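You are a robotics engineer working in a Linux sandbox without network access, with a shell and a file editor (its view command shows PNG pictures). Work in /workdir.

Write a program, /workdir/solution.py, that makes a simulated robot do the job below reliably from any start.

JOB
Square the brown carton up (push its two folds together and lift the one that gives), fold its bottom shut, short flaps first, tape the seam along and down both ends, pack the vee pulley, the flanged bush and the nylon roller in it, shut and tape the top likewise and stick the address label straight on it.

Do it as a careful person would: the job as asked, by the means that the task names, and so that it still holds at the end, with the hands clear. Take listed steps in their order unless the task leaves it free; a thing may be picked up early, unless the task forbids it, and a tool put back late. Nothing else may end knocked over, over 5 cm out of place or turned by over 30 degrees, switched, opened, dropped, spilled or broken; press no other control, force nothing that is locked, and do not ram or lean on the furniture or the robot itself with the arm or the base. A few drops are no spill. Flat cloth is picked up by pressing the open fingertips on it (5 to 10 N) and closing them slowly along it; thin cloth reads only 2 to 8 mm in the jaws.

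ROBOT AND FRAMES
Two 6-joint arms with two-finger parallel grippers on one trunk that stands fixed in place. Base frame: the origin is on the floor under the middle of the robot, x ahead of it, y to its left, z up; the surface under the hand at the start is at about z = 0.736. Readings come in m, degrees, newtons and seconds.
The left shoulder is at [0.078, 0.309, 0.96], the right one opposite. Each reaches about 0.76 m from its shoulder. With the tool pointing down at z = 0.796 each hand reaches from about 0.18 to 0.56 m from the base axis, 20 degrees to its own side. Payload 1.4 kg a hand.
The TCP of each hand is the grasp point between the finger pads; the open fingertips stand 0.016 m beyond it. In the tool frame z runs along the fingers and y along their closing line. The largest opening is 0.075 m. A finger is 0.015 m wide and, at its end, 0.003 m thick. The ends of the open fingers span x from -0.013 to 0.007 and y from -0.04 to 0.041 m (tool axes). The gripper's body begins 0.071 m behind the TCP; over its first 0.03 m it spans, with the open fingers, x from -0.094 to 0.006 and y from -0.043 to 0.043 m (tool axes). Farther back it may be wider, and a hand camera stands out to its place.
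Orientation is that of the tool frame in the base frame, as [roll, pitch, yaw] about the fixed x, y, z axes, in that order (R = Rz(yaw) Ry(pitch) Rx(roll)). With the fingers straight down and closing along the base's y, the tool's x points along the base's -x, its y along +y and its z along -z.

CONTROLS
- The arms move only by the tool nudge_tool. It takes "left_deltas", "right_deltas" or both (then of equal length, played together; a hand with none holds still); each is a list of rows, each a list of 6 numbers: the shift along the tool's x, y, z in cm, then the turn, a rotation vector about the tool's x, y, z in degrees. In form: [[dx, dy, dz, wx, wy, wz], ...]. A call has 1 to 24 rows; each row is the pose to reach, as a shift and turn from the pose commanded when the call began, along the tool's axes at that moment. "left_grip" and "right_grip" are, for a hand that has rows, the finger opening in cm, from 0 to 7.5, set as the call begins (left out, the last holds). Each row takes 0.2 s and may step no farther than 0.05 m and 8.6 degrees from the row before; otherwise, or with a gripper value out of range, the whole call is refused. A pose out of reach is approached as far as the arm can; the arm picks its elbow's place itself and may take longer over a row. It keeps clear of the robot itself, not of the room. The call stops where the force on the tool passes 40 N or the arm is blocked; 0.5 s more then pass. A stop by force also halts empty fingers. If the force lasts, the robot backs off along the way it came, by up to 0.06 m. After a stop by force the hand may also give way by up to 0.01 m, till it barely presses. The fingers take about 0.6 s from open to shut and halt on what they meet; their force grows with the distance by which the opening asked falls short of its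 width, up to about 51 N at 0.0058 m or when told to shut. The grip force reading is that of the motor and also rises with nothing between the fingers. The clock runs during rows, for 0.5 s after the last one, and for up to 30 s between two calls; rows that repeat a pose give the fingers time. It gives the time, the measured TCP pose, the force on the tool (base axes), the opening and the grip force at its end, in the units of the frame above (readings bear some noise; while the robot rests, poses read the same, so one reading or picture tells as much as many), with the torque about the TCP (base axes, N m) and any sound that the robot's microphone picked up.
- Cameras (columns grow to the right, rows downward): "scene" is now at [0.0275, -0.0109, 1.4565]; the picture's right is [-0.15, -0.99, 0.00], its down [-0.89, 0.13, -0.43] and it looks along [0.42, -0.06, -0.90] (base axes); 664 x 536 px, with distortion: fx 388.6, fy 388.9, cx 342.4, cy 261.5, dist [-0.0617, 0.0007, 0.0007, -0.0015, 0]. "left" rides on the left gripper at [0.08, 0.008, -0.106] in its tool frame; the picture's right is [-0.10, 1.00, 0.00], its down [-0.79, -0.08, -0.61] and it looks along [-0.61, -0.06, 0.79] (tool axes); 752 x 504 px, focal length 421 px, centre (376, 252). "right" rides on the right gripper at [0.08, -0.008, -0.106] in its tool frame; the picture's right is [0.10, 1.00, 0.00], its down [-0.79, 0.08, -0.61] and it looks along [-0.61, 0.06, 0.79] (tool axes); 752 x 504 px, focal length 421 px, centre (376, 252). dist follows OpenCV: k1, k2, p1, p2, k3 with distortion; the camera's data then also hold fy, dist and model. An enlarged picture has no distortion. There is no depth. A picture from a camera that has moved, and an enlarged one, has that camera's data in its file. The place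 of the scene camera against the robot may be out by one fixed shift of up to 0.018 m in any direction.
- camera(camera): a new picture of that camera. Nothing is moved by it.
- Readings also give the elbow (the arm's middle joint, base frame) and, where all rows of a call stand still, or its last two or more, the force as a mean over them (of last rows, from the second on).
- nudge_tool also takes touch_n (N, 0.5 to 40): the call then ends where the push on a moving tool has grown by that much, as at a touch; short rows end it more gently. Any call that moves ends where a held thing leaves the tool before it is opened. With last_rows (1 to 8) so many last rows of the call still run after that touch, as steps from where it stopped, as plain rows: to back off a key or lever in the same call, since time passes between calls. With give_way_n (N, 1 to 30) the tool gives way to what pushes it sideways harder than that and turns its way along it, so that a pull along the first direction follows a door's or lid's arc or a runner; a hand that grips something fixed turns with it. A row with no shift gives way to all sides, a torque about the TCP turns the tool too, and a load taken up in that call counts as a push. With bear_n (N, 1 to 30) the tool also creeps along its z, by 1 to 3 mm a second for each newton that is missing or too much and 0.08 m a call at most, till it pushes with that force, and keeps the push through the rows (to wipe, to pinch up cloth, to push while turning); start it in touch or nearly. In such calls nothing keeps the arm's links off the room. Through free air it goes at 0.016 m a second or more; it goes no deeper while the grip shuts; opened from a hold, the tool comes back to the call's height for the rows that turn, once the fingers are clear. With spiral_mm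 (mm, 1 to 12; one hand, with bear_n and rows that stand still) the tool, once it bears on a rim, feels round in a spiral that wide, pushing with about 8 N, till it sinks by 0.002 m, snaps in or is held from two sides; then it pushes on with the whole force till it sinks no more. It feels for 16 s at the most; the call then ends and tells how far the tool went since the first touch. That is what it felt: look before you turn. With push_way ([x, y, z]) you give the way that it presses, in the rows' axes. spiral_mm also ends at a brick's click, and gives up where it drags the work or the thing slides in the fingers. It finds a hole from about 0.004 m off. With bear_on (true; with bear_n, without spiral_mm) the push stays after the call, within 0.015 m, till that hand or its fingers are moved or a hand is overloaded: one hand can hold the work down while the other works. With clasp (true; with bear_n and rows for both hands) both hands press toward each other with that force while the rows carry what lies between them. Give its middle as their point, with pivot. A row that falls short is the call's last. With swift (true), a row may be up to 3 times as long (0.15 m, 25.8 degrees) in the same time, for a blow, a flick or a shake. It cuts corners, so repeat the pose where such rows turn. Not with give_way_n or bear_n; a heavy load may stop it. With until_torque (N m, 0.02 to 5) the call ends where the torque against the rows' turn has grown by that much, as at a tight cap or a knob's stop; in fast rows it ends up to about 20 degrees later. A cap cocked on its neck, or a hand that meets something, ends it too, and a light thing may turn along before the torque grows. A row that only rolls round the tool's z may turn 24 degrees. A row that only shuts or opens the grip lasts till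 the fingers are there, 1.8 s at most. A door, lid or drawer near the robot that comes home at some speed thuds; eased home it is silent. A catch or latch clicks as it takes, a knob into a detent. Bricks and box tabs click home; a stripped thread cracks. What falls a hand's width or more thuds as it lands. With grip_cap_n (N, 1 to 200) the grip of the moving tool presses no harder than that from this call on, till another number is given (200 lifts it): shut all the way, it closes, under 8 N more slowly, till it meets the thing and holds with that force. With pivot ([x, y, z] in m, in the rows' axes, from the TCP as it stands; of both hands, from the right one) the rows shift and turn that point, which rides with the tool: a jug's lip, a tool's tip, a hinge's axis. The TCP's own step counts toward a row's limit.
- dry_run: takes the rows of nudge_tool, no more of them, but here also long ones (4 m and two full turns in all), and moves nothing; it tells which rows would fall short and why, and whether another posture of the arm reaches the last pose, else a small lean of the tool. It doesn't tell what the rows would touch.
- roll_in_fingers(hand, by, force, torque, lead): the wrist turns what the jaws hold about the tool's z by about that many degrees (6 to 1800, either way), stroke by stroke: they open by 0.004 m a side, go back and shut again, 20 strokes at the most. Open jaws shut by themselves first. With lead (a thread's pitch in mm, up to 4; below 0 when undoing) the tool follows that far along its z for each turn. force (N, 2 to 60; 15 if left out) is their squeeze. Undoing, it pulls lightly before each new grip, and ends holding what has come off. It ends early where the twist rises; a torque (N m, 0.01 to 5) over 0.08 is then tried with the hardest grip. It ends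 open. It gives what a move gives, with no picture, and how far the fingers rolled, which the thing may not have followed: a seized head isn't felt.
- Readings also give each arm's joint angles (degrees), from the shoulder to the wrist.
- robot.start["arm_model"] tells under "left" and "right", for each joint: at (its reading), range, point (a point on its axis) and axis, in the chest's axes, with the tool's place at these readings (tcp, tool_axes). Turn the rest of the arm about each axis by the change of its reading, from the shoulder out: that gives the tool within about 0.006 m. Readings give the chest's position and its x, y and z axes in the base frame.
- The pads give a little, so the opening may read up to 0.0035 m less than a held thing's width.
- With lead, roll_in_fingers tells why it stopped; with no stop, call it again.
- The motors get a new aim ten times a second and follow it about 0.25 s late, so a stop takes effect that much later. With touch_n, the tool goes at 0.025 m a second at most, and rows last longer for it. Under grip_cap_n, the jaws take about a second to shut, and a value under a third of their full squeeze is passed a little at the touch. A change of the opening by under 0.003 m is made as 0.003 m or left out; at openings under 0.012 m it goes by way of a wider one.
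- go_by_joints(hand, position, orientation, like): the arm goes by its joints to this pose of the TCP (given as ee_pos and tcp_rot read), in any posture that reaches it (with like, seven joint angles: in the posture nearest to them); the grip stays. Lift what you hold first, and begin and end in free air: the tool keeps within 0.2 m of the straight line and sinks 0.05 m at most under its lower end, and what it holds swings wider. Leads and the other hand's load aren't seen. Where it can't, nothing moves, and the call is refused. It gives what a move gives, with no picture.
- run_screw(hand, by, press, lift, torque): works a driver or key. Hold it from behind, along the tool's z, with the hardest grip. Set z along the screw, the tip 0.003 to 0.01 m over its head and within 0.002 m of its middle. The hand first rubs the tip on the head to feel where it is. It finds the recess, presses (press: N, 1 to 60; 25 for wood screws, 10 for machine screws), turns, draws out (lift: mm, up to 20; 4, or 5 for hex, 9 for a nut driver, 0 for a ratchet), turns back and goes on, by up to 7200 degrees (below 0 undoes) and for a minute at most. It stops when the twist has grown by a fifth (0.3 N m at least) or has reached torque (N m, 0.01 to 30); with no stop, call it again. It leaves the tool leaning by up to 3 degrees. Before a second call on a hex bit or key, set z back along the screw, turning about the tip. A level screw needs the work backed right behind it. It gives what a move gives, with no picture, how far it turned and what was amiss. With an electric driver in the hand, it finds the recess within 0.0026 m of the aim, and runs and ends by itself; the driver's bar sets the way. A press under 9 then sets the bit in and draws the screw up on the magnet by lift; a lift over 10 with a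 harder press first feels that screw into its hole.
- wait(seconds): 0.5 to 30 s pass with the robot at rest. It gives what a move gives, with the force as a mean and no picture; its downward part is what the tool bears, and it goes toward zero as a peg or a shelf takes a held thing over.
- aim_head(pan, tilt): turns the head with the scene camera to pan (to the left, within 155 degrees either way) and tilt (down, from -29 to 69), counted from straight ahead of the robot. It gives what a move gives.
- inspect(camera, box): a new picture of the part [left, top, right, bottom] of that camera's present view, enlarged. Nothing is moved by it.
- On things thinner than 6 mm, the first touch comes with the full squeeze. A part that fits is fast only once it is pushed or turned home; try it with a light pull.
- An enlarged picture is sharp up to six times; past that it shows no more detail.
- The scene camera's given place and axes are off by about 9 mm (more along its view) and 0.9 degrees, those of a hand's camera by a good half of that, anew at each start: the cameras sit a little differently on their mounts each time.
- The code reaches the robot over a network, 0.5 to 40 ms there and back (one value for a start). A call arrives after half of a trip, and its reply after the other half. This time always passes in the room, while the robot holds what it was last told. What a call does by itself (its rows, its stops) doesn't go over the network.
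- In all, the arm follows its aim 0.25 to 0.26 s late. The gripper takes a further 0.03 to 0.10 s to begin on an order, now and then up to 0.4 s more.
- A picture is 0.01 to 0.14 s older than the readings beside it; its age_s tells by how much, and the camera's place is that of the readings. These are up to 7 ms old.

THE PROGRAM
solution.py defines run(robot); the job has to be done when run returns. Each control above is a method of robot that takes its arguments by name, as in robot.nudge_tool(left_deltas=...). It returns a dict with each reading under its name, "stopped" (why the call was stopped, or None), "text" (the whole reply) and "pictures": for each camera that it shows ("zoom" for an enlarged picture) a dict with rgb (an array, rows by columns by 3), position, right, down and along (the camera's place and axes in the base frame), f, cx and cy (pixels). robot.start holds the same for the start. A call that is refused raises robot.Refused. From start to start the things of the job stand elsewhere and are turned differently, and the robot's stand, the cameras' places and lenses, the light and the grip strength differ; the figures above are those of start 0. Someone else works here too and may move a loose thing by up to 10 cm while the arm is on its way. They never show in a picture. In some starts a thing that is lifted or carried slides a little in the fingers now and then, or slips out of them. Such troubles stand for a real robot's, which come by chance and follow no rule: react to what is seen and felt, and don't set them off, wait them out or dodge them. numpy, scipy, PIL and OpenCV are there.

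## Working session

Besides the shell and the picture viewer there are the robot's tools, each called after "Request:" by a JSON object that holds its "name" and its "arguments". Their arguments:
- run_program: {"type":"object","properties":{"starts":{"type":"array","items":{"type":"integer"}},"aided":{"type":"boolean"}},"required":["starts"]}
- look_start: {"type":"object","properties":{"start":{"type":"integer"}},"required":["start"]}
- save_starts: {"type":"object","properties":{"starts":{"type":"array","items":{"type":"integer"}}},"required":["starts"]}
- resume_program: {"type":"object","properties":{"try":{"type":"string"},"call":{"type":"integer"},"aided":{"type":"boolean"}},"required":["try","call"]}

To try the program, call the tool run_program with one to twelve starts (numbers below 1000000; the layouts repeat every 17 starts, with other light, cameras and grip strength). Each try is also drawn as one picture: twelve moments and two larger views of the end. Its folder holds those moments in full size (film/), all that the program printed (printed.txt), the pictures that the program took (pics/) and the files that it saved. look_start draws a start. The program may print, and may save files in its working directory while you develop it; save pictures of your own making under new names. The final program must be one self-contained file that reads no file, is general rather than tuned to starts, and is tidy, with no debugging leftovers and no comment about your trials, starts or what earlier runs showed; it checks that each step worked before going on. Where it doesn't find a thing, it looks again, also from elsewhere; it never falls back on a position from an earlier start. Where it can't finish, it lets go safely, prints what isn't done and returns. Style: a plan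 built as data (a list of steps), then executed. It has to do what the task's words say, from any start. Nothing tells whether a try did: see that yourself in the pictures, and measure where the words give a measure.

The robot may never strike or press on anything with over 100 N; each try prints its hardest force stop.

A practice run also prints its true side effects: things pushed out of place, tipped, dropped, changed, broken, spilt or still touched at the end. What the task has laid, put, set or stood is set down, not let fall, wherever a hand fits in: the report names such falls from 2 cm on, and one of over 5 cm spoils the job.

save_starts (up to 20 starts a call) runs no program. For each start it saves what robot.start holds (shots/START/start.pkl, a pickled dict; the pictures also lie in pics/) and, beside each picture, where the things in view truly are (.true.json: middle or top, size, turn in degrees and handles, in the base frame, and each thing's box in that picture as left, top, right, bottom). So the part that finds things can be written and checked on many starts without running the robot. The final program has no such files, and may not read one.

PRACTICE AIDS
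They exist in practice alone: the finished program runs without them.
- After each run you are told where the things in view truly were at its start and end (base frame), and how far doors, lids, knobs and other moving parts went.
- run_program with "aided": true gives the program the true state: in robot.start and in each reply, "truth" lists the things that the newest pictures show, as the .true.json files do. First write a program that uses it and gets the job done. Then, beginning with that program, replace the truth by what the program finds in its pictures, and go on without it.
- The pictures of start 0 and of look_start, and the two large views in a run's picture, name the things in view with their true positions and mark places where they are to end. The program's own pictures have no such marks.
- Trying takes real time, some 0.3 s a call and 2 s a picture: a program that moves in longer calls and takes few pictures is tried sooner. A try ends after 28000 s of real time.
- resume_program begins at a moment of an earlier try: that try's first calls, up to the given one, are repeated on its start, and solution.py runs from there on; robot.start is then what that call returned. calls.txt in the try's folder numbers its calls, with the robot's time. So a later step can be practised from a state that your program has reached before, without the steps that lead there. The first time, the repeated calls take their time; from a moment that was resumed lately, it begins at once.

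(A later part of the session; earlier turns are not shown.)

```bash
cd /workdir && cat src/cam.py src/motion.py
```

```text
# ---------------------------------------------------------------- pictures


class View:
    """A picture with its camera's data."""

    def __init__(self, picture):
        self.rgb = np.asarray(picture["rgb"])
        self.place = np.array(picture["position"], float)
        self.axes = Rot.from_matrix(np.column_stack([picture[key] for key in ("right", "down", "along")])).as_matrix()
        self.K = np.array([[picture["f"], 0, picture["cx"]], [0, picture.get("fy", picture["f"]), picture["cy"]], [0, 0, 1.0]])
        self.dist = np.array(picture.get("dist", np.zeros(5)), float)

    def posed(self, place, axes):
        view = copy.copy(self)
        view.place, view.axes = place, axes
        return view

    def pixel(self, points):
        c = (np.asarray(points, float) - self.place) @ self.axes
        depth = np.maximum(c[..., 2], 0.002)
        x, y = c[..., 0] / depth, c[..., 1] / depth
        if self.dist.any():
            k1, k2, p1, p2, k3 = self.dist
            r2 = np.minimum(x * x + y * y, 3.0)
            k = 1 + r2 * (k1 + r2 * (k2 + r2 * k3)) + (r2 < 3) * 2 * (p1 * y + p2 * x)
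            x, y = x * k + p2 * r2, y * k + p1 * r2
        return np.stack([self.K[0, 0] * x + self.K[0, 2], self.K[1, 1] * y + self.K[1, 2]], axis=-1)

    def ray(self, pixels):
        pixels = np.asarray(pixels, float)
        xy = cv2.undistortPoints(pixels.reshape(-1, 1, 2), self.K, self.dist).reshape(-1, 2)
        return (np.column_stack([xy, np.ones(len(xy))]) @ self.axes.T).reshape(pixels.shape[:-1] + (3,))

    def at_height(self, pixels, z):
        way = self.ray(pixels)
        return self.place + way * ((z - self.place[2]) / way[..., 2:])

    def sample(self, points, image=None):
        """What the picture, or an image made from it, shows at a grid of points; zero outside it."""
        at = np.clip(self.pixel(points), -10, 1e4).astype(np.float32)
        return cv2.remap(self.rgb if image is None else image, at[..., 0], at[..., 1], cv2.INTER_LINEAR)

    def outline(self, hulls):
        """A mask of what these convex bodies cover."""
        mask = np.zeros(self.rgb.shape[:2], np.uint8)
        for hull in hulls:
            cv2.fillConvexPoly(mask, cv2.convexHull(np.round(16 * np.clip(self.pixel(hull), -3000, 3000)).astype(np.int32)), 1, shift=4)
        return mask

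    def share(self, points):
        """The share of a convex body that lies within the picture."""
        whole = cv2.contourArea(cv2.convexHull(self.pixel(points).astype(np.float32)))
        return min(1, self.outline([points]).sum() / (whole + 1))

    def behind(self, balls):
        """A mask of what these balls hide."""
        hulls = []
        for centre, _, _, radius in balls:
            if (centre - self.place) @ self.axes[:, 2] > radius + 0.005:
                hulls.append(centre + radius * RING @ frame(centre - self.place, self.axes[:, 0]).T)
        return self.outline(hulls) > 0


class Chart:
    """A level grid of points, to see pictures from above."""

    def __init__(self, height, step=0.00125, x=(0.95, 0.15), y=(0.4, -0.85)):
        self.step, self.corner = step, np.array([x[0], y[0], height])
        self.points = self.point(np.dstack(np.meshgrid(np.arange((y[0] - y[1]) / step), np.arange((x[0] - x[1]) / step))))

    def point(self, pixels):
        return self.corner - self.step * np.asarray(pixels, float) @ [EY, EX]

    def patches(self, mask):
        return [self.point(rim[:, 0]) for rim in rims(mask)]


def oblong(points):
    """Middle, heading, length and width of the least rectangle round level points."""
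    middle, sides, angle = cv2.minAreaRect(1000 * points[:, :2].astype(np.float32))
    return np.r_[np.divide(middle, 1000), points[0, 2]], angle + 90 * (sides[0] < sides[1]), max(sides) / 1000, min(sides) / 1000


def blur(image, sigma):
    return cv2.GaussianBlur(image.astype(np.float32), (0, 0), sigma)


def grown(mask, pixels):
    """The mask widened by so many pixels, or narrowed if below zero."""
    disc = cv2.getStructuringElement(cv2.MORPH_ELLIPSE, (2 * abs(pixels) + 1,) * 2)
    return (cv2.dilate if pixels > 0 else cv2.erode)(mask.astype(np.uint8), disc) > 0


def rims(mask):
    """The outlines of a mask's patches, the largest first."""
    return sorted(cv2.findContours(mask.astype(np.uint8), cv2.RETR_EXTERNAL, cv2.CHAIN_APPROX_NONE)[0], key=cv2.contourArea, reverse=True)


def solid(mask):
    """The mask with its slits and holes filled."""
    return cv2.drawContours(np.zeros(mask.shape, np.uint8), rims(grown(grown(mask, 4), -4)), -1, 1, cv2.FILLED) > 0


def roundness(light, radius):
    """For each pixel, the share of the circle round it that runs along an edge."""
    down, right = np.gradient(blur(light, 1))
    edges = (right + 1j * down) ** 2 / (right ** 2 + down ** 2 + 0.015 ** 2)
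    return sum((np.roll(edges, (-round(radius * y), -round(radius * x)), (0, 1)) * (x - 1j * y) ** 2).real for x, y, _ in RING) / len(RING)


def tones(rgb, sigma=1.0):
    """Logarithms of brightness, of red against green and of green against blue."""
    red, green, blue = np.log(blur(rgb, sigma) + 4).transpose(2, 0, 1)
    return np.dstack([green, red - green, green - blue])


class Colours:
    """What each pixel of a picture looks like, judged against the tones of the table's wood. Shade is taken to be bluer by `cast`."""

    def __init__(self, rgb, wood, cast=0.0):
        tone = tones(rgb) - wood
        self.light, red, yellow = (tone + np.clip(-tone[..., :1] / 0.4, 0, 1) * [0, cast, 1.5 * cast]).astype(np.float32).transpose(2, 0, 1)
        self.redness, self.warmth = red, red + yellow
        self.wood = (np.abs(self.light) < 0.7) & (np.abs(red) < 0.05) & (yellow > -0.05) & (yellow < 0.09)
        self.grey = self.warmth < -0.09
        self.red = red - yellow > 0.3
        self.brown = (red > 0.075) & (self.warmth > 0.16) & ~self.red
        self.orange = (self.warmth > 0.42) & ~self.red
        self.white = self.grey & (self.light > 0.1)
# ---------------------------------------------------------------- moving

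OPEN = 0.075
STAND = block([-0.2, -0.43, 0], [0.173, 0.43, 0.91])


class Failed(Exception):
    """A step did not work out."""


def legs(ways, first, last=None):
    """A part of each hand's way."""
    return {hand: way[first:last] for hand, way in ways.items()}


def first_that_works(attempt, choices, trouble):
    for choice in choices:
        try:
            return attempt(*choice)
        except Failed:
            continue
    raise Failed(trouble)


class Hand:
    """One arm's readings and what it was last told.

    `stated` is the arm as the robot believes it to be, `arm` as the cameras show it to be.
    """

    def __init__(self, name, start):
        self.name = name
        self.side = 1 if name == "left" else -1
        self.arm = self.stated = Arm(start["arm_model"][name], np.array(start["chest position"]))
        self.read(start)
        self.aim, self.lead, self.opening = self.q, np.zeros(6), self.gap
        self.carry()

    def carry(self, name=None, load=(), weight=0.0, at=TCP):
        """Note what the hand holds: balls that cover it and where its weight acts, in the tool's axes."""
        self.holds, self.load, self.burden, self.lay_down = name, list(load), (weight * UP, at), None

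    def read(self, reply):
        self.q = np.array(reply[self.name + "_joint angles"], float)[Arm.LIVE]
        self.force = np.array(reply[self.name + "_ft_force"], float)
        self.gap = float(reply[self.name + "_finger_gap"])

    def within(self, q):
        return np.clip(q, *(self.arm.range + [2.5, -2.5]).T)

    def rows(self, track):
        """Rows for nudge_tool that take the aim along the track; each joint is led on by what its friction holds it back."""
        start = last = self.stated.fk(self.aim + self.lead)
        rows = []
        for q in track:
            wanted = np.clip(self.lead + q - self.aim, -Arm.FRICTION, Arm.FRICTION)
            for share in (1, 0.5, 0.25, 0):
                lead = self.lead + share * (wanted - self.lead)
                pose = self.stated.fk(q + lead)
                if np.all(np.array(apart(last, pose)) < [0.049, 8.4]):
                    break
            self.aim, self.lead, last = q, lead, pose
            rows.append(np.r_[100 * start[1].T @ (pose[0] - start[0]), np.degrees(rotvec(start[1].T @ pose[1]))].tolist())
        return rows

    def place(self, local=TIP):
        p, R = self.arm.fk(self.q)
        return p + R @ local

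    def lags(self, limits=(0.035, 9)):
        return np.any(np.array(apart(self.arm.fk(self.pushing(self.q, *self.burden)), self.arm.fk(self.aim))) > limits)

    def pushing(self, q, force, local=TIP):
        """The aim at which the soft joints stand at q while the tool's point pushes with that force."""
        p, R, points, axes, _ = self.arm.chain(q)
        return q + np.degrees(cross(axes, p + R @ local - points) @ force / Arm.STIFFNESS)

    def balls(self, q=None, room=0.015):
        shape = self.arm.shape(self.opening, self.load)
        centres = self.arm.cover(self.arm.chain(self.q if q is None else q), shape)
        return [ball(c, r + room) for c, r in zip(centres, shape[2])]


class Rig:
    """Both arms, moved by joint angles."""

    def __init__(self, robot):
        self.robot = robot
        self.left, self.right = self.hands = Hand("left", robot.start), Hand("right", robot.start)
        self.heard = ""

    def other(self, hand):
        return self.right if hand is self.left else self.left

    def note(self, reply):
        self.left.read(reply)
        self.right.read(reply)
        self.heard = str(reply.get("heard") or self.heard)
        return reply

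    def wait(self, seconds):
        self.note(self.robot.wait(seconds=seconds))

    def play(self, tracks, grips=None, **options):
        """Send equally long lists of joint angles, one entry a row."""
        for first in range(0, len(next(iter(tracks.values()))), 24):
            args, told = dict(options), {hand: (hand.aim, hand.lead, hand.opening) for hand in tracks}
            for hand, track in tracks.items():
                args[hand.name + "_deltas"] = hand.rows(track[first:first + 24])
                if grips and hand in grips and first == 0:
                    hand.opening = grips[hand]
                    args[hand.name + "_grip"] = 100 * grips[hand]
            try:
                reply = self.note(self.robot.nudge_tool(**args))
            except self.robot.Refused:
                for hand in tracks:
                    hand.aim, hand.lead, hand.opening = told[hand]
                raise
            short = [h for h in tracks if any(key.startswith(h.name + " hand out of reach") for key in reply)]
            for hand in self.hands if reply["stopped"] else short:
                self.settle(hand)
            slid = re.search(r"row (\d+).*left the tool", reply["stopped"] or "")
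            if slid and not any(hand.holds for hand in tracks):
                return self.follow(legs(tracks, first + int(slid.group(1)) - 1), step=0.015)
            if reply["stopped"] or short:
                raise Failed("an arm was stopped" if reply["stopped"] else "an arm fell short")

    def settle(self, hand):
        """Make the arm's present pose its aim."""
        hand.aim, hand.lead = hand.within(hand.q), np.zeros(6)
        p, R = hand.stated.fk(hand.aim)
        try:
            self.note(self.robot.go_by_joints(hand=hand.name, position=p.tolist(), like=np.insert(hand.aim, 2, 0).tolist(),
                                              orientation=Rot.from_matrix(R).as_euler("xyz", degrees=True).tolist()))
        except self.robot.Refused:
            pass

    def tracks(self, ways, step, swing):
        """Cut lists of joint angles into rows of at most so many metres and degrees; the hands keep in step."""
        legs = max(len(way) for way in ways.values())
        ways = {h: [h.aim] + [h.within(way[min(i, len(way) - 1)]) for i in range(legs)] for h, way in ways.items()}
        tracks = {h: [] for h in ways}
        for i in range(legs):
            n, excess = 1, 1.0
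            while True:
                n = int(np.ceil(n * excess))
                part = {h: np.linspace(way[i], way[i + 1], n + 1) for h, way in ways.items()}
                poses = [[h.arm.fk(q) for q in qs] for h, qs in part.items()]
                excess = max(max(d / step, a / swing) for ps in poses for d, a in map(apart, ps, ps[1:]))
                if excess <= 1:
                    break
            for h in ways:
                tracks[h] += list(part[h][1:])
        return tracks

    def follow(self, ways, step=0.03, swing=7.0, grips=None, rest=0, **options):
        """Go through lists of joint angles, then stand still for `rest` rows."""
        self.play({h: track + track[-1:] * rest for h, track in self.tracks(ways, step, swing).items()}, grips, **options)

    def grip(self, hand, gap, **options):
        self.play({hand: [hand.aim]}, {hand: gap}, **options)

    def plan(self, hand, goals, boxes, gap=None, seed=None, tips=False, within=180, **options):
        """Aims for the joints at which the hand meets the goals, within so many degrees, and pushes with their forces."""
        planner = Planner(hand.arm, hand.arm.shape(hand.opening if gap is None else gap, hand.load, tips), goals, boxes, **options)
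        Q = planner.solve(seed)[0]
        miss, depth, askew = planner.faults(Q)
        plan_note(hand, planner, Q, miss.max(), depth.max())  #D
        if miss.max() > 0.008 or depth.max() > 0.003 or np.any(askew > within):
            raise Failed(f"the {hand.name} hand has no room or no reach")
        return np.array([hand.pushing(q, goal.force, goal.local) + hand.pushing(q, *hand.burden) - q for q, goal in zip(Q, goals)])

    def shifted(self, hand, *shifts):
        """Joint angles that take the hand from where it is by these shifts, keeping its attitude as far as it can."""
        p, R = hand.arm.fk(hand.q)
        goals = [Goal(p + shift, oriented(R, 0.5), local=TCP, weight=1.0) for shift in shifts]
        return [hand.pushing(q, *hand.burden) for q in Planner(hand.arm, hand.arm.shape(0), goals, [STAND]).solve(hand.q)[0]]

    def routes(self, targets, boxes, gaps):
        """Ways for the hands to go one after the other, in the order given."""
        at, ways = {h: h.q for h in (self.left, self.right)}, {}
        for hand, q in targets.items():
            other = self.other(hand)
            shape = hand.arm.shape(gaps.get(hand, hand.opening), hand.load)
            routers = (Router(hand.arm, shape, boxes + other.balls(at[other], 0.01), hand.q, q, margin) for margin in (0.03, 0.012))
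            ways[hand] = next(filter(None, map(Router.solve, routers)), None)
            if ways[hand] is None:
                return None
            at[hand] = q
        return ways

    def travel(self, targets, boxes, grips=None):
        """Take the hands through free air to the given joint angles; fingers shut on setting off and open on arriving."""
        closing = {h: gap for h, gap in (grips or {}).items() if gap < h.opening}
        opening = {h: gap for h, gap in (grips or {}).items() if gap > h.opening}
        ways = self.routes(targets, boxes, closing)
        if ways is None and len(targets) > 1:
            ways = self.routes(dict(reversed(targets.items())), boxes, closing)
        if ways is None:
            raise Failed("no free way for the arm")
        turns = [ways]
        if len(ways) > 1 and min(self.between(*qs) for qs in zip(*map(self.tracks(ways, 0.03, 8).get, (self.left, self.right)))) < 0.04:
            turns = [{hand: way} for hand, way in ways.items()]
        for moving in turns:
            self.follow(moving, step=0.04, swing=7.0, grips=closing)
        if any(hand.lags() for hand in targets):
            self.wait(1)
        for hand in filter(Hand.lags, targets):
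            self.settle(hand)
            raise Failed("an arm has not arrived")
        if opening:
            self.play({h: [h.aim] for h in opening}, opening)

    def between(self, left, right):
        """The room between the two arms at these postures."""
        centres, radii = (np.array(part) for part in list(zip(*self.right.balls(right, 0)))[::3])
        return (Obstacles(self.left.balls(left, 0)).gaps(centres).min(axis=1) - radii).min()
```

```bash
cd /workdir && cat src/turn.py src/pack.py src/label.py src/plan.py
```

```text
# ---------------------------------------------------------------- moving the whole carton


def seam_of(carton):
    """The azimuth along the carton's long walls, however it is rolled."""
    return azimuth(cross(carton.w, UP))


def carried(job, carton, place, seam, roll, share=1.0, clear=0.0):
    """The carton on its way to a place and heading, while it rolls away from the robot by so many degrees."""
    axes = turn(UP, share * wrap(seam - seam_of(carton))) @ turn(carton.w, share * roll) @ carton.axes
    return carton.but(centre=carton.centre + share * (place - carton.centre), axes=axes).resting(job.table + clear)


def clasp_ways(job, carton, place, seam, roll):
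    """Ways for both hands to clasp the carton by its long walls, at spots from which it hangs as it is to end, to carry it and let it go."""
    upward = (-heading(seam_of(carton)) if roll else UP) @ carton.axes
    spot = upward * [0.042, 0, 0.034 if roll else 0.02] + 0.003 * abs(upward[0]) * EZ
    pitches, lift = ((20, 95), 0.025) if roll else ((65, 65), 0.012)

    def at(hand, share, clear, squeeze, out=0.0):
        moved, pitch = carried(job, carton, place, seam, roll, share, clear), np.interp(share, [0, 1], pitches)
        ahead, inward = heading(seam_of(moved)) * cos(pitch) - UP * sin(pitch), -hand.side * moved.w
        tool = frame(ahead * cos(38) + inward * sin(38), cross(moved.w, ahead))
        return Goal(moved.centre + moved.axes @ spot - (Carton.SHORT / 2 + 0.003 + out) * inward, oriented(tool, 0.3), force=squeeze * inward)

    stages = [(0, 0, 0, 0.035), (0, 0, 0), (0, 0, 7)] + [(share, lift, 7) for share in np.linspace(0, 1, 5)]
    stages += [(1, -0.004, 7), (1, 0, 0), (1, 0.005, 0, 0.035)]
    slack = [15 if roll else 30] * 4 + [30] * 7
    return {h: job.rig.plan(h, [at(h, *stage) for stage in stages], job.room("carton"), gap=0, within=slack, margin=0.016) for h in job.rig.hands}


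def clasp(job, place, seam, roll=0):
    rig, carton = job.rig, job.carton
    ways = clasp_ways(job, carton, place, seam, roll)
    job.approach(ways, 0)
    rig.follow(legs(ways, 1, 3), step=0.01)
    st(job, "clasped")  #D
    rig.follow(legs(ways, 3, 9), step=0.015, swing=4)
    st(job, "down", True)  #D
    rig.follow(legs(ways, 9), step=0.01)
    job.carton = carried(job, carton, place, seam, roll)
    job.park()
    return see_rolled(job) if roll else job.see_carton(job.carton, carton)


def carton_ready(job, suits=lambda carton: True):
    """Look at the carton and, if it has strayed or does not suit, put it at the work place, turned until it suits with room to spare."""
    goal = next(turned for turned in (job.upright.moved([0, 0, -angle]) for angle in range(90)) if suits(turned.moved([-0.01, 0, 0])))
    job.park()
    carton = job.see_carton()
    strayed = max(np.linalg.norm((carton.centre - goal.centre)[:2]) / 0.025, abs(wrap(seam_of(carton) - seam_of(goal))) / 9)
    if strayed > (0.4 if job.retrying else 1) or not suits(carton):
        clasp(job, goal.centre, seam_of(goal))
    return job.carton


def see_rolled(job):
    """Find the carton that is being turned over. Its outline is much the same however it is rolled, so the tape has to tell."""
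    ends = [(end * Carton.LONG / 2, -depth) for end in (-1, 1) for depth in np.r_[0.01:0.051:0.01, 0.08:0.161:0.02]]
    line = np.array(ends + [(along, 0) for along in np.linspace(-0.09, 0.09, 8)])

    def likeness(carton, view, colours):
        sights = (view.place - carton.rim) @ carton.axes[:, ::2] - line
        seen = np.where(line[:, 1] < 0, sights[:, 0] * line[:, 0], sights[:, 1]) > 0
        tape, due = tape_at(carton, view, colours, line[seen]), line[seen, 1] > -0.06
        say("likeness", brief(carton), tape.astype(int), due.astype(int))  #D
        return tape[due].mean() - tape[~due].mean()

    carton = job.carton.but(skew=90.0)
    roll = np.degrees(np.arccos(np.clip(carton.n[2], -1, 1)))
    return job.see_carton(*(carried(job, carton, carton.centre, seam_of(carton), angle - roll) for angle in (0, 90, 180)), judge=likeness)


def turning_place(job):
    """A place and heading at which both hands have room to roll the carton."""
    def tried(place, seam):
        standing = carried(job, job.carton, place, seam, 0)
        feet = np.vstack(standing.hulls())
        if min(map(job.inset, feet)) < 0.005 or Obstacles(job.room("carton", sunk=1)).gaps(feet).min() < 0.025:
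            raise Failed("no room")
        clasp_ways(job, standing, place, seam, 90)
        return place, seam

    shifts = sorted((np.array([x, y, 0]) for x in (0, 0.025, 0.05, -0.025) for y in (0, -0.03, 0.03, -0.06)), key=np.linalg.norm)
    return first_that_works(tried, [(job.upright.centre + shift, seam) for shift in shifts for seam in (-20, -8)], "there is no room to turn the carton")


def tip_over(job, facing):
    """Roll the carton a quarter turn, after which its taped end faces sideways (0) or down (-1)."""
    job.park()
    if see_rolled(job).n[2] > facing + 0.5:
        end = (job.upright.centre, seam_of(job.upright)) if facing else turning_place(job)
        try:
            clasp_ways(job, job.carton, *end, 90)
        except Failed:
            clasp(job, *turning_place(job))
        clasp(job, *end, 90)
    if job.carton.n[2] > facing + 0.5:
        raise Failed("the carton has not tipped")
    if facing:
        job.carton = job.carton.other_end()
# ---------------------------------------------------------------- the parts


def part_goal(part, foot, facing, lean, back=0.0):
    """A hand round a part, facing that azimuth and leaning back by that many degrees."""
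    tool = turn(UP, facing) @ frame([sin(lean), 0, -cos(lean)], -EX)
    return Goal(foot + part.hold * UP - back * tool[:, 2], oriented(tool, 0.8), [(EY, UP, 2.0)], local=Part.PADS)


def way_down(job, hand, name, foot, lean):
    """A way for the open hand down onto a part that stands there. The fingers, as they shut, keep well clear of the label."""
    def facing(aside):
        stages, slack = ((min(lean, 25), 0.09), (lean, 0.045), (lean, 0)), [25, 6, 6]
        goals = [part_goal(PARTS[name], foot, azimuth(foot - hand.arm.point[0]) + aside, *stage) for stage in stages]
        bare = job.room(*job.things, sunk=0.02) + [job.things["label"].sheet()]
        job.rig.plan(hand, goals, bare, gap=PARTS[name].width, within=slack, margin=0.015)
        return job.rig.plan(hand, goals, job.room(name, sunk=0.006), gap=OPEN, tips=True, within=slack, margin=0.006)

    return first_that_works(facing, [(aside,) for aside in sorted(range(-100, 101, 20), key=abs)], f"the {name} is out of reach")


def ease_down(rig, hand, way):
    rig.follow({hand: way[:-1]}, step=0.015)
    rig.follow({hand: way[-1:]}, step=0.007)


def pick(job, hand, name, lean):
    rig, part = job.rig, job.things[name]
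    way = way_down(job, hand, name, part.foot, lean)
    job.approach({hand: way}, OPEN)
    off = job.spot_part(name, part.foot, 0.03, hand).foot - part.foot
    if np.linalg.norm(off) > 0.015:
        raise Failed(f"the {name} has been moved")
    way = [hand.arm.beside(q, off / 2) for q in way]
    ease_down(rig, hand, way)
    rig.grip(hand, 0, grip_cap_n=40)
    say("gap", hand.gap)  #D
    if abs(hand.gap - part.width) > 0.005:
        raise Failed(f"the fingers missed the {name}")
    hand.carry(name, [(*Part.PADS, part.radius)])
    hand.lay_down = lambda: put(job, hand, way)
    rig.follow({hand: way[1::-1]}, step=0.02)


def put(job, hand, way):
    """Lower the part along the way, let it go and come back."""
    rig = job.rig
    job.approach({hand: way})
    if hand.gap < 0.01:
        raise Failed(f"the {hand.holds} has slipped out")
    ease_down(rig, hand, way[1:])
    part_note(job, hand.holds)  #D
    rig.grip(hand, min(OPEN, hand.gap + 0.014))
    part_note(job, hand.holds)  #D
    hand.carry()
    rig.follow({hand: way[-2::-1]}, step=0.02)


def elbow_room(job, points):
    """How far points on the table lie outside the room that the work on the carton takes."""
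    goal = job.upright
    room = [ball(goal.centre - 0.12 * UP, 0.23), ball(goal.centre - 0.12 * UP - 0.17 * goal.u, 0.14)]
    if job.carton.skew < 20:
        room += [box(c.centre, c.axes, [0.18, 0, 0.123], 0.06) for c in (dragged(job.carton, job.flat, share) for share in (0, 0.5, 1))]
    return Obstacles(room).gaps(points).min(axis=-1)


def free_spots(job, name):
    """Spots on the table where a part is out of the way and within the left hand's reach, the best first."""
    spots = Chart(job.table, 0.02, (0.6, 0.24), (0.3, 0)).points.reshape(-1, 3)
    others = Obstacles([b for key, thing in job.things.items() if key not in (name, "carton") for b in thing.boxes()])
    reach = np.linalg.norm((spots - job.rig.left.arm.point[0])[:, :2], axis=1)
    inset = np.array([job.inset(spot) for spot in spots])
    clear = [others.gaps(spots + height * UP).min(axis=1) - 0.06 for height in (0.015, Label.HEIGHT)]
    merit = np.min([elbow_room(job, spots), *clear, 3 * (inset - 0.04), 0.5 - reach, reach - 0.25 - 0.12 * sin(PARTS[name].lean)], axis=0)
    return spots[np.argsort(-np.minimum(merit, 0.005) + 0.02 * inset)[:30]]


def put_aside(job, name):
    """Move a part to a free spot from which it is easily taken again."""
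    def at_spot(hand, lean, spot):
        way = way_down(job, hand, name, spot, lean)
        way_down(job, job.rig.left, name, spot, PARTS[name].lean)
        return hand, lean, spot, way

    def by_hand(hand, lean):
        way_down(job, hand, name, job.things[name].foot, lean)
        return first_that_works(at_spot, [(hand, lean, spot) for spot in free_spots(job, name)], "no free spot")

    choices = [(hand, lean) for hand in job.rig.hands for lean in (30, 45, 10)]
    hand, lean, spot, way = first_that_works(by_hand, choices, f"the {name} is out of reach")
    say("aside", name, hand.name, lean, spot)  #D
    pick(job, hand, name, lean)
    put(job, hand, way)
    job.things[name] = PARTS[name].placed(spot)
    job.park()
    job.see_part(name)


def make_room(job):
    """Move the parts out of the carton's way, the nearest first."""
    for name in sorted(PARTS, key=lambda name: np.linalg.norm(job.things[name].foot - job.rig.left.arm.point[0])):
        if elbow_room(job, job.see_part(name).foot) < -0.01:
            put_aside(job, name)


def packed(job, name):
    """Look for a part, and tell whether it stands in the carton."""
    along, across, _ = (job.see_part(name).foot - job.carton.centre) @ job.carton.axes
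    return abs(along) < Carton.LONG / 2 and abs(across) < Carton.SHORT / 2


def pack(job, name, along):
    """Stand a part on the carton's floor, so far along the seam from the middle."""
    hand, carton, part = job.rig.left, carton_ready(job), PARTS[name]
    if not packed(job, name):
        try:
            way_down(job, hand, name, job.things[name].foot, part.lean)
        except Failed:
            put_aside(job, name)
        pick(job, hand, name, part.lean)
        floor = carton.centre - (Carton.TALL / 2 - 0.005) * UP
        stages = [(along - 0.025, 0.2), (along - 0.02, 0.14), (along - 0.008, 0.08), (along, 0.04), (along, 0)]
        goals = [part_goal(part, floor + at * carton.u + height * UP, azimuth(carton.u), part.lean) for at, height in stages]
        put(job, hand, job.rig.plan(hand, goals, job.room("carton", sunk=0.02), gap=part.width))
        job.things[name] = part.placed(floor + along * carton.u)
        job.park()
        job.see_carton()
        if not packed(job, name):
            raise Failed(f"the {name} is not in the carton")
    del job.things[name]
# ---------------------------------------------------------------- the label

PEEL = (-0.05, 0.015), (0, 0), (-0.01, 0.02), (-0.03, 0.05), (-0.05, 0.11)
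LAY = (0, 0.11), (0.02, 0.06), (0.008, 0.035), (0.002, 0.012), (0.002, 0.018), (-0.03, 0.018), (-0.06, 0.06)


def label_way(job, label, aside, tilt, stages, gap, room):
    """The left hand's way at a label's near edge, with one finger above the other.

    The fingers point `aside` of the label's length and down by `tilt`. Each stage is a shift along the label and a height.
    """
    along, ahead = label.axes[:, 0], turn(UP, aside) @ label.axes[:, 0]
    edge, tool = label.at([-Label.LENGTH / 2, 0, Label.HEIGHT]), frame(ahead * cos(tilt) - UP * sin(tilt), cross(UP, ahead))
    goals = [Goal(edge + forward * along + height * UP, oriented(tool, 1.0), local=TCP) for forward, height in stages]
    return job.rig.plan(job.rig.left, goals, room, gap=gap, within=[15, 3, 6, 8] + [15] * (len(stages) - 4), margin=0.012)


def label_on(carton):
    """The label as it is to lie: along the seam, on the middle of a long flap."""
    return Label(carton.rim + 0.035 * carton.w + (Carton.BOARD / 2 - Label.HEIGHT) * UP, carton.axes)


def peel_way(job, carton):
    """How far aside the fingers are to point and their way to peel the label off, with the carton standing as given."""
    def ways(aside):
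        label_way(job, label_on(carton), aside, 30, LAY, 0, job.room("carton"))
        return aside, label_way(job, job.things["label"], aside, 15, PEEL, 0.03, job.room("label", "carton") + carton.boxes())

    return first_that_works(ways, [(0,), (-15,), (15,), (-30,), (30,)], "the label is out of reach")


def clear_feeder(job):
    """Move the carton, if it keeps the hand from the label."""
    def shifted(*shift):
        peel_way(job, job.carton.moved([*shift, 0]))
        return np.array([*shift, 0])

    job.park()
    job.see_carton()
    job.see_label()
    shift = first_that_works(shifted, [(0, 0), (0, -0.03), (-0.01, -0.06), (-0.02, -0.09)], "the label is out of reach")
    say("label shift", shift)  #D
    if shift.any():
        clasp(job, job.carton.centre + shift - 0.015 * EY, seam_of(job.carton))


def take_label(job, way):
    rig, left = job.rig, job.rig.left
    job.approach({left: way}, 0.03)
    rig.follow({left: way[1:2]}, step=0.01)
    rig.grip(left, 0, grip_cap_n=200)
    rig.follow({left: way[2:]}, step=0.007)
    down = left.arm.fk(left.q)[1].T @ -UP
    left.carry(None, [(*(0.04 * EZ + 0.005 * down), 0.04), (*(0.075 * EZ + 0.02 * down), 0.04)])


def check_label_held(job):
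    """Look for the white of the label before the left hand's fingers."""
    ahead = job.rig.left.place(0.06 * EZ) - 0.012 * UP
    view, colours, _ = job.eyes.sight(ahead, 0.3)
    say("label held", colours.white[view.behind([ball(ahead, 0.04)])].mean())  #D
    if colours.white[view.behind([ball(ahead, 0.04)])].mean() < 0.04:
        raise Failed("the label is not in the fingers")


def stick_label(job):
    """Lay the label on the carton and dab it down with the other hand."""
    clear_feeder(job)
    rig, (left, right), carton, stuck = job.rig, job.rig.hands, job.carton, label_on(job.carton)
    aside, peel = peel_way(job, carton)
    say("aside", aside)  #D
    way = label_way(job, stuck, aside, 30, LAY, 0, job.room("carton"))
    spots = [(0.025, 0)] + [(along, across) for along in (0, -0.035, 0.035) for across in (-0.015, 0.015)]
    goals = [fingertip(stuck.at([*spot, Label.HEIGHT + height]), carton.w, 20, -carton.w, -press * UP, 0.4)
             for spot in spots for height, press in ((0.03, 0), (0.002, 0), (0.002, 4), (0.002, 0), (0.03, 0))]
    dabs = rig.plan(right, goals, job.room("carton"), gap=0)
    take_label(job, peel)
    job.approach({left: way})
    check_label_held(job)
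    rig.follow({left: way[1:4]}, step=0.008)
    left.carry()
    st(job, "laid", True, 0.3)  #D
    job.approach({right: dabs}, 0)
    rig.follow({right: dabs[1:3]}, step=0.012)
    rig.follow({left: way[4:5]}, grips={left: 0.013}, rest=2)
    rig.follow({left: way[5:]}, step=0.007)
    job.park(left)
    rig.follow({right: dabs[3:]}, step=0.012)


def check_label(job):
    job.park()
    wanted = label_on(job.see_carton())
    view, colours, arms = job.eyes.sight(job.carton.rim, 0.3)
    fit = Fit(view, solid(colours.white), ~arms)
    label = fit.best(wanted.moved, [0.01, 0.01, 5])
    label_note(job); say("seen", np.round(fit.agreement(label), 2), np.round(apart((label.foot, label.axes), (wanted.foot, wanted.axes)), 3))  #D
    if fit.agreement(label)[0] < 0.6 or apart((label.foot, label.axes), (wanted.foot, wanted.axes))[1] > 8:
        raise Failed("the label does not lie straight on the carton")
# ---------------------------------------------------------------- the plan

ATTEMPTS = 4
PLAN = [
    ("learn where cameras and fingers are", calibrate),
    ("find the things", find_things),
    ("make room for the carton", make_room),
    ("push the carton's folds together and lift one", open_up),
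    ("bend the carton open", bend_open),
    ("stand it bottom up", stand_up),
    ("set it square", set_square),
    ("lay the tape gun ready", ready_gun),
    ("fold the bottom's short flaps", fold_shorts),
    ("fold the bottom's first long flap", crease_long, FRONT),
    ("fold the bottom's second long flap", crease_long, BACK),
    ("tape the bottom", tape_seam),
    ("tip the carton on its end", tip_over, 0),
    ("tip it on its bottom", tip_over, -1),
    ("open the top wide", spread_flap),
    ("pack the vee pulley", pack, "vee pulley", 0.068),
    ("pack the flanged bush", pack, "flanged bush", 0.012),
    ("pack the nylon roller", pack, "nylon roller", -0.044),
    ("fold the top's short flaps", fold_shorts),
    ("fold the top's first long flap", crease_long, FRONT),
    ("fold the top's second long flap", crease_long, BACK),
    ("tape the top", tape_seam),
    ("put the tape gun back", return_gun),
    ("stick the label on", stick_label),
    ("make sure that the label is straight", check_label),
]


def attempt(job, action, *details):
    """Do something; gives what went wrong, if anything did."""
    try:
        action(job, *details)
    except (Failed, job.robot.Refused) as trouble:
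        fail_note(job, trouble)  #D
        return trouble
    return None


def run(robot):
    robot, job, first = begin(robot)  #D
    job = Job(robot)  #F
    for index, (what, *step) in enumerate(PLAN):
        if index < first: continue  #D
        if step_note(job, index, what): return  #D
        for count in range(ATTEMPTS):
            job.retrying = count > 0
            trouble = attempt(job, *step)
            if trouble is None:
                break
            if attempt(job, Job.back_off):
                attempt(job, Job.back_off)
        else:
            print(f"Could not {what}: {trouble}.")  #D
            print(f"Could not {what}: {trouble}. Also not done: {', '.join(later[0] for later in PLAN[index + 1:]) or 'nothing'}.")  #F
            return
    step_note(job, len(PLAN), "end")  #D
```

```bash
cd /workdir && awk '/^#20|^#2[0-4]/,0' runs/086_start23/say.txt | grep -v "^ *plan" | cut -c1-190 | head -90
```

```text
(no output)
```

```bash
cd /workdir && cat src/tape.py
```

```text
# ---------------------------------------------------------------- the tape gun

# The roller's way over the carton, in legs. Each entry: along the seam and above the rim (m), how far the
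# surface there faces from up toward the far end and how far the gun leans (degrees), push and pull (N).
TAPE_WAY = {
    "start": [(0.135, -0.04, 90, -15, 0, 0)],
    "far end": [(0.105, -0.05, 90, -15, 0, 0), (0.105, -0.05, 90, -15, 6, 2), (0.105, -0.002, 90, -15, 5, 2.5),
                (0.105, 0.012, 90, -15, 1.5, 2.5), (0.1, 0.002, 0, -15, 0, 1), (0.095, 0, 0, -15, 6, 1), (0.07, 0, 0, -10, 7, 2),
                (0.05, 0, 0, -12, 7, 1.5)],
    "seam": [(0, 0, 0, 5, 7, 1.5), (-0.05, 0, 0, 25, 7, 1.5), (-0.095, 0, 0, 40, 6, 1), (-0.125, 0, 0, 46, 2, 1), (-0.115, -0.012, -90, 52, 0, 1)],
    "near end": [(-0.112, -0.012, -90, 54, 0, 1), (-0.105, -0.012, -90, 54, 0, 1), (-0.105, -0.012, -90, 54, 7, 1),
                 (-0.105, -0.056, -90, 52, 7, 1.5)],
    "cut": [(-0.105, -0.056, -90, pitch, 6, 1) for pitch in (42, 38, 34, 28, 20)],
}

# The tool's axes in those of the gun: for turning it on the table, and for taping.
TO_TURN, TO_TAPE = frame([sin(30), 0, -cos(30)], -EX), frame(-UP, EX)


def in_hand(point, hold=TO_TAPE):
    return (point - Gun.GRIP) @ hold


def handle_goal(gun, hold, height):
    return Goal(gun.at(Gun.GRIP) + height * UP, oriented(gun.axes @ hold, 1.0), local=TCP)


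def take_gun(job, hold):
    rig, hand, gun = job.rig, job.rig.right, job.see_gun()
    way = rig.plan(hand, [handle_goal(gun, hold, height) for height in (0.08, 0.04, 0.0)], job.room("gun"), gap=OPEN)
    job.approach({hand: way}, OPEN)
    rig.follow({hand: way[1:]}, step=0.02)
    rig.grip(hand, 0, grip_cap_n=200)
    if abs(hand.gap - Gun.HANDLE) > 0.006:
        raise Failed("the fingers missed the gun's handle")
    hand.carry("gun", [(*in_hand(point, hold), radius) for point, radius in Gun.BALLS], Gun.WEIGHT, in_hand(Gun.MASS, hold))
    hand.lay_down = lambda: lay_gun(job, gun, hold)
    rig.follow({hand: rig.shifted(hand, 0.02 * UP)}, step=0.015)
    gun_note(job, "taken", hold)  #D


def lay_gun(job, gun, hold):
    rig, hand = job.rig, job.rig.right
    if hand.place()[2] > job.table + 0.08:
        job.approach({hand: rig.plan(hand, [handle_goal(gun, hold, 0.08)], job.room())})
    rig.follow({hand: rig.plan(hand, [handle_goal(gun, hold, 0.02)], job.room(sunk=0.03), seed=hand.q)}, step=0.02, swing=6)
    hand.carry()
    way = rig.plan(hand, [handle_goal(gun, hold, height) for height in (0.0, 0.08)], job.room("gun"), seed=hand.q)
    rig.follow({hand: way[:1]}, step=0.01)
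    gun_note(job, "laid", hold)  #D
    rig.grip(hand, OPEN)
    rig.follow({hand: way[1:]}, step=0.02)
    job.things["gun"] = gun


def ready_place(job):
    """Where the gun is to lie so that the wrist can take it for taping."""
    shoulder = job.rig.right.arm.point[0] * [1, 1, 0] + job.table * UP
    others = Obstacles(job.things["leaflet"].boxes() + [ball(job.upright.centre + 0.15 * (job.upright.u - UP), 0.12)])

    def place(bearing, reach):
        axes = turn(UP, bearing + 80)
        return Gun(shoulder + reach * heading(bearing) - axes @ (Gun.GRIP * [1, 1, 0]), axes)

    def cost(gun):
        points = gun.at([Gun.ROLL, Gun.ROLLER, Gun.GRIP])
        room = min(others.gaps(points).min() - 0.09, min(map(job.inset, points)) - 0.04, 0)
        return np.linalg.norm(gun.foot - job.gun_home.foot) - 5 * room

    return min((place(bearing, reach) for bearing in range(-60, -20, 3) for reach in np.arange(0.36, 0.47, 0.02)), key=cost)


def bring_gun(job, goal):
    def off():
        job.park()
        gun = job.see_gun()
        return np.any(np.array(apart((gun.foot, gun.axes), (goal.foot, goal.axes))) > [0.025, 9])

    if off():
        take_gun(job, TO_TURN)
        lay_gun(job, goal, TO_TURN)
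        if off():
            raise Failed("the gun does not lie as it should")


def ready_gun(job):
    bring_gun(job, ready_place(job))


def return_gun(job):
    bring_gun(job, job.gun_home)


def roller_goal(carton, along, height, facing, pitch, push, pull):
    normal, ahead = carton.axes @ [sin(facing), 0, cos(facing)], carton.axes @ [-cos(facing), 0, sin(facing)]
    tool = carton.axes @ frame(EY, [sin(pitch), 0, -cos(pitch)])
    point = carton.rim + carton.axes @ [along, 0, height] + (Gun.ROLLER_RADIUS + Carton.BOARD / 2) * normal
    return Goal(point, [(EZ, tool[:, 2], 1.5), (EX, tool[:, 0], 0.5)], local=in_hand(Gun.ROLLER), force=pull * ahead - push * normal)


def corner_way(job, gun_way):
    """The left hand's way onto a corner of the carton that is clear of the gun's way."""
    rig, (left, right), carton = job.rig, job.rig.hands, job.carton

    def onto(along, lean, room):
        goals = [fingertip(carton.rim + carton.axes @ [along, 0.06, height], -carton.w, lean, -carton.u, -press * UP)
                 for height, press in ((0.03, 0), (0.004, 0), (0.002, 16))]
        return rig.plan(left, goals, job.room("carton") + [b for q in gun_way for b in right.balls(q, room)], gap=0)

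    return first_that_works(onto, [(-0.06, 45, 0.02), (-0.04, 55, 0.02), (-0.06, 45, 0.014)], "the left hand has no room beside the gun")


def move_over(rig, hand, way):
    """Lift the hand off the seam and press down at the end of the way."""
    rig.follow({hand: rig.shifted(hand, 0.005 * UP, 0.03 * UP)}, step=0.015)
    rig.follow({hand: way[:1]}, grips={hand: 0})
    rig.follow({hand: way[1:]}, step=0.012)


def held_gun(hand, shift=(0, 0), tilt=(0, 0)):
    """The gun in the hand, shifted along x and y and tilted about the tool's y and z."""
    p, R = hand.arm.fk(hand.q)
    axes = R @ tilted([0, *tilt]) @ TO_TAPE.T
    return Gun(p + [*shift, 0] - axes @ Gun.GRIP, axes)


def hub_shown(gun, view, colours):
    """The share of the gun's hub that is red in the picture."""
    hub = view.outline(gun.hulls()[1:]) > 0
    return colours.red[hub].sum() / (hub.sum() + 1)


def roller_drift(job):
    """How far beside the seam the roller is: as the head sees the gun or, if its hub is hidden, as the joints tell."""
    right, carton = job.rig.right, job.carton
    view, colours, _ = job.eyes.sight(right.place(), 0.4)
    fit = Fit(view, colours.red & (colours.light > -2), colours.wood | colours.brown)
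    gun = fit.best(lambda x: held_gun(right, x[:2], x[2:]), [0.008, 0.008, 2, 2])
    drift_note(job, fit, gun, hub_shown(gun, view, colours))  #D
    return ((gun if hub_shown(gun, view, colours) > 0.5 else held_gun(right)).at(Gun.ROLLER) - carton.rim) @ carton.w


def run_gun(job):
    """Hold the long flaps shut and run the gun up the far end, along the seam and down the near end, then tip it to cut."""
    rig, (left, right) = job.rig, job.rig.hands
    job.carton = job.carton.folded({side: min(job.carton.flaps[side], 55) for side in (FRONT, BACK)})
    ready_gun(job)
    carton_ready(job)
    hold_longs(job)
    carton = job.see_carton()
    take_gun(job, TO_TAPE)
    rig.follow({right: rig.shifted(right, 0.05 * UP, 0.13 * UP)}, step=0.02)
    names, goals = zip(*[(name, roller_goal(carton, *stage)) for name, leg in TAPE_WAY.items() for stage in leg])
    way, steer = rig.plan(right, goals, job.room("carton")), np.zeros(3)
    stages = {name: np.flatnonzero(np.array(names) == name) for name in TAPE_WAY}
    corner = corner_way(job, way[stages["seam"][0]:])
    job.approach({right: way})
    gun_note(job, "ready", TO_TAPE)  #D
    if hub_shown(held_gun(right), *job.eyes.sight(hand=right)[:2]) < 0.7:
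        raise Failed("the gun has slipped in the fingers")

    def roll(*stages):
        rig.follow({right: [right.arm.beside(way[stage], steer) for stage in stages],
                    left: [left.pushing(held, -0.6 * goals[stage].force * [1, 1, 0]) for stage in stages]}, step=0.008, swing=3)
        gun_note(job, names[stages[-1]], TO_TAPE)  #D

    held, rig.heard = left.aim, ""
    for name in ("far end", "seam", "near end"):
        if name == "seam":
            move_over(rig, left, corner)
            held = left.aim
        steer -= roller_drift(job) * carton.w
        roll(*stages[name])
    for stage in stages["cut"]:
        if not rig.heard.endswith("snap"):
            roll(stage)
    rig.follow({right: rig.shifted(right, -0.02 * carton.u, 0.02 * UP - 0.025 * carton.u), left: [held]}, step=0.015)
    rig.follow({left: rig.shifted(left, 0.005 * UP, 0.05 * UP + 0.03 * carton.w)}, step=0.015)
    job.park(left)
    rig.follow({right: rig.shifted(right, 0.09 * UP - 0.01 * carton.u)}, step=0.015)
    lay_gun(job, ready_place(job), TO_TAPE)
    job.park()


def tape_at(carton, view, colours, line):
    """Which of these points, given along the seam and above the rim, are redder than the board on both sides of them."""
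    points = carton.rim + np.array([[[along, across, height] for across in np.linspace(-0.06, 0.06, 31)] for along, height in line]) @ carton.axes.T
    red = view.sample(points, blur(colours.redness, 2))
    return np.median(red[:, 11:20], axis=1) - np.maximum(np.median(red[:, :5], axis=1), np.median(red[:, -5:], axis=1)) > 0.028


def taped(job, line, hand=None):
    """Whether the head or a hand sees tape all along that line."""
    view, colours, _ = job.eyes.sight(job.carton.rim, 0.4, hand)
    tape_note(job, view, line, tape_at(job.carton, view, colours, line).astype(int))  #D
    return tape_at(job.carton, view, colours, line).all()


def tape_seam(job):
    run_gun(job)
    carton, right = job.see_carton(), job.rig.right
    near, far = ([(end * (Carton.LONG / 2 + Carton.BOARD), -depth) for depth in (0.016, 0.031, 0.046)] for end in (-1, 1))
    whole = taped(job, near + [(along, 0) for along in np.linspace(-0.09, 0.09, 8)])
    job.show(right, carton.centre + Carton.LONG / 2 * carton.u, carton.axes @ [0.1, -0.1, 0.1])
    whole &= taped(job, far, right)
    job.park()
    if not whole:
        raise Failed("the tape does not run all the way")
```

```bash
cd /workdir && grep -n "^=\|step\b" runs/086_start23/say.txt | tail -12 | cut -c1-160; tail -60 runs/086_start23/say.txt | grep -v "plan " | cut -c1-200
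```

```text
587 pinched [ 0.425 -0.08   0.784] az=-42 nz=0 th=92 [41 88  0 84] gaps 3 0 lag [ 2 -2  3] [1 0 1]
589 front down [ 0.425 -0.08   0.784] az=-42 nz=0 th=92 [90 90  0 90] gaps 3 0 lag [ 2 -2  3] [-17 -30 -35]
590 32 [ 0.425 -0.08   0.784] az=-42 nz=0 th=92 [90 90 31 90] gaps 3 0 lag [-22  -3 -41] [-18 -30 -35]
591 80 [ 0.428 -0.082  0.789] az=-42 nz=3 th=92 [90 90 62 90] gaps 4 0 lag [-34  -6 -62] [-23 -30 -36]
601 see carton a=0.98 s=0.98 [ 0.42  -0.09   0.786] az=-45 nz=0 th=90 [54 85 34 85]
601 == 21 tape the top t=1236
603 see gun a=0.90 s=0.93 [ 0.484 -0.483  0.737] 49 err [-14 -13] -3.2
605 see carton a=0.97 s=0.98 [ 0.42  -0.09   0.786] az=-45 nz=0 th=90 [53 85 35 85]
607 front down [ 0.426 -0.08   0.784] az=-43 nz=0 th=92 [90 90 35 90] gaps 30 0 lag [1 0 0] [-16 -31 -35]
610 both down [ 0.426 -0.08   0.784] az=-43 nz=0 th=92 [90 90 87 90] gaps 40 0 lag [-31 -13 -39] [-16 -31 -35]
613 shut [ 0.426 -0.08   0.784] az=-43 nz=0 th=92 [90 90 88 90] gaps 40 0 lag [-62 -11 -67] [ 0  0 -1]
615 see carton a=0.96 s=0.73 [ 0.42  -0.091  0.786] az=-44 nz=0 th=90 [90 90 90 90] err [ -5 -11   3] -1.8 th -2 fl [0 0 2 0]
617 see gun a=0.89 s=0.93 [ 0.484 -0.483  0.737] 49
622 gun taken gap 21.8 roller [358 -89 -55] true [ 352 -268 -202] F [ 2. -0. -6.] [ 0.426 -0.08   0.784] az=-43 nz=0 th=92 [90 90 88 90]
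625 gun ready gap 21.8 roller [150   0 -43] true [147   5 -41] F [ 4.  3. -5.] [ 0.426 -0.08   0.784] az=-43 nz=0 th=92 [90 90 88 90]
629 drift seen [146   2 -42] FK [150   0 -43] true [147   5 -41] [0.9  0.73 0.89]
630 ! nudge_tool stopped=None {'heard': 'rip, rip, rip'}
631 ! nudge_tool stopped=None {'heard': 'rip, rip, rip'}
631 gun far end gap 21.8 roller [39 -6 11] true [35 -1 16] F [3. 2. 3.] [ 0.426 -0.08   0.784] az=-43 nz=0 th=92 [90 90 89 90]
636 drift seen [37 -2 12] FK [37 -7 11] true [35 -1 16] [0.89 0.71 0.85]
637 ! nudge_tool stopped=None {'heard': 'rip, rip, rip, rip'}
638 ! nudge_tool stopped=None {'heard': 'rip, rip, rip, rip'}
639 gun seam gap 21.8 roller [-128   -4  -19] true [-132   -3  -22] F [ 2. -1. -2.] [ 0.426 -0.08   0.784] az=-43 nz=0 th=92 [90 90 89 90]
641 drift seen [-128   -2  -19] FK [-128   -4  -19] true [-132   -3  -22] [0.93 0.71 0.97]
642 ! nudge_tool stopped=None {'heard': 'rip, rip, snap, rip'}
642 gun near end gap 21.8 roller [-114    2  -54] true [-123    6  -54] F [-7. -2. -3.] [ 0.426 -0.08   0.784] az=-43 nz=0 th=92 [90 90 89 90]
643 gun cut gap 21.8 roller [-113    2  -55] true [-122    6  -55] F [-5.  1. -5.] [ 0.426 -0.08   0.784] az=-43 nz=0 th=92 [90 90 89 90]
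644 ! nudge_tool stopped=None {'heard': 'snap'}
644 gun cut gap 21.8 roller [-114    2  -54] true [-122    6  -55] F [-7.  1. -5.] [ 0.426 -0.08   0.784] az=-43 nz=0 th=92 [90 90 89 90]
653 gun laid gap 21.8 roller [358 -94 -59] true [ 379 -269 -212] F [-3.  0.  2.] [ 0.456 -0.008  0.783] az=-43 nz=1 th=92 [90 90 89 90]
659 see carton a=0.94 s=0.99 [ 0.455 -0.02   0.786] az=-45 nz=0 th=90 [90 90 90 90]
661 tape [1 1 1 1 1 1 1 1 1 1 1]
664 tape [1 1 1]
666 == 22 put the tape gun back t=1368
668 see gun a=0.89 s=0.93 [ 0.485 -0.483  0.737] 49 err [-14 -12] -3.4
670 see gun a=0.89 s=0.93 [ 0.485 -0.484  0.737] 49 err [-14 -13] -3.3
674 gun taken gap 21.9 roller [ 345 -525 -151] true [ 294 -310 -202] F [-1.  1. -5.] [ 0.456 -0.007  0.783] az=-43 nz=0 th=92 [90 90 89 90]
676 gun laid gap 21.9 roller [ 299 -430 -162]
682 see gun a=0.89 s=0.94 [ 0.584 -0.545  0.737] 0
682 == 23 stick the label on t=1390
684 see carton a=0.94 s=0.98 [ 0.455 -0.019  0.786] az=-45 nz=0 th=90 [90 90 90 90]
686 see label a=0.63 s=0.82 [0.573 0.063 0.737] 13 err [ 16 -13] -1.8
689 see label a=0.70 s=0.81 [0.566 0.06  0.737] 13 err [  9 -16] -1.8
691 at failure None gaps 0 75 lag [2 0 3] [-2 -1 -2]
692 FAILED the label is out of reach <- stick_label clear_feeder first_that_works
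696 see carton a=0.94 s=0.98 [ 0.455 -0.02   0.786] az=-45 nz=0 th=90 [90 90 90 90]
698 see label a=0.63 s=0.83 [0.573 0.063 0.737] 13 err [ 16 -13] -1.5
701 see label a=0.73 s=0.82 [0.568 0.06  0.737] 14 err [ 11 -16] -1.0
703 at failure None gaps 0 75 lag [0 2 3] [ 0 -1  0]
704 FAILED the label is out of reach <- stick_label clear_feeder first_that_works
708 see carton a=0.94 s=0.98 [ 0.455 -0.02   0.786] az=-45 nz=0 th=90 [90 90 90 90]
710 see label a=0.63 s=0.83 [0.573 0.063 0.737] 13 err [ 16 -13] -1.5
713 see label a=0.72 s=0.82 [0.567 0.061 0.737] 14 err [ 10 -15] -1.3
715 at failure None gaps 0 75 lag [0 1 3] [0 0 0]
716 FAILED the label is out of reach <- stick_label clear_feeder first_that_works
720 see carton a=0.94 s=0.98 [ 0.455 -0.02   0.786] az=-45 nz=0 th=90 [90 90 90 90]
722 see label a=0.63 s=0.82 [0.573 0.063 0.737] 13 err [ 16 -13] -1.7
725 see label a=0.73 s=0.82 [0.567 0.061 0.737] 14 err [ 10 -15] -1.0
727 at failure None gaps 0 75 lag [0 1 1] [0 0 0]
728 FAILED the label is out of reach <- stick_label clear_feeder first_that_works
```

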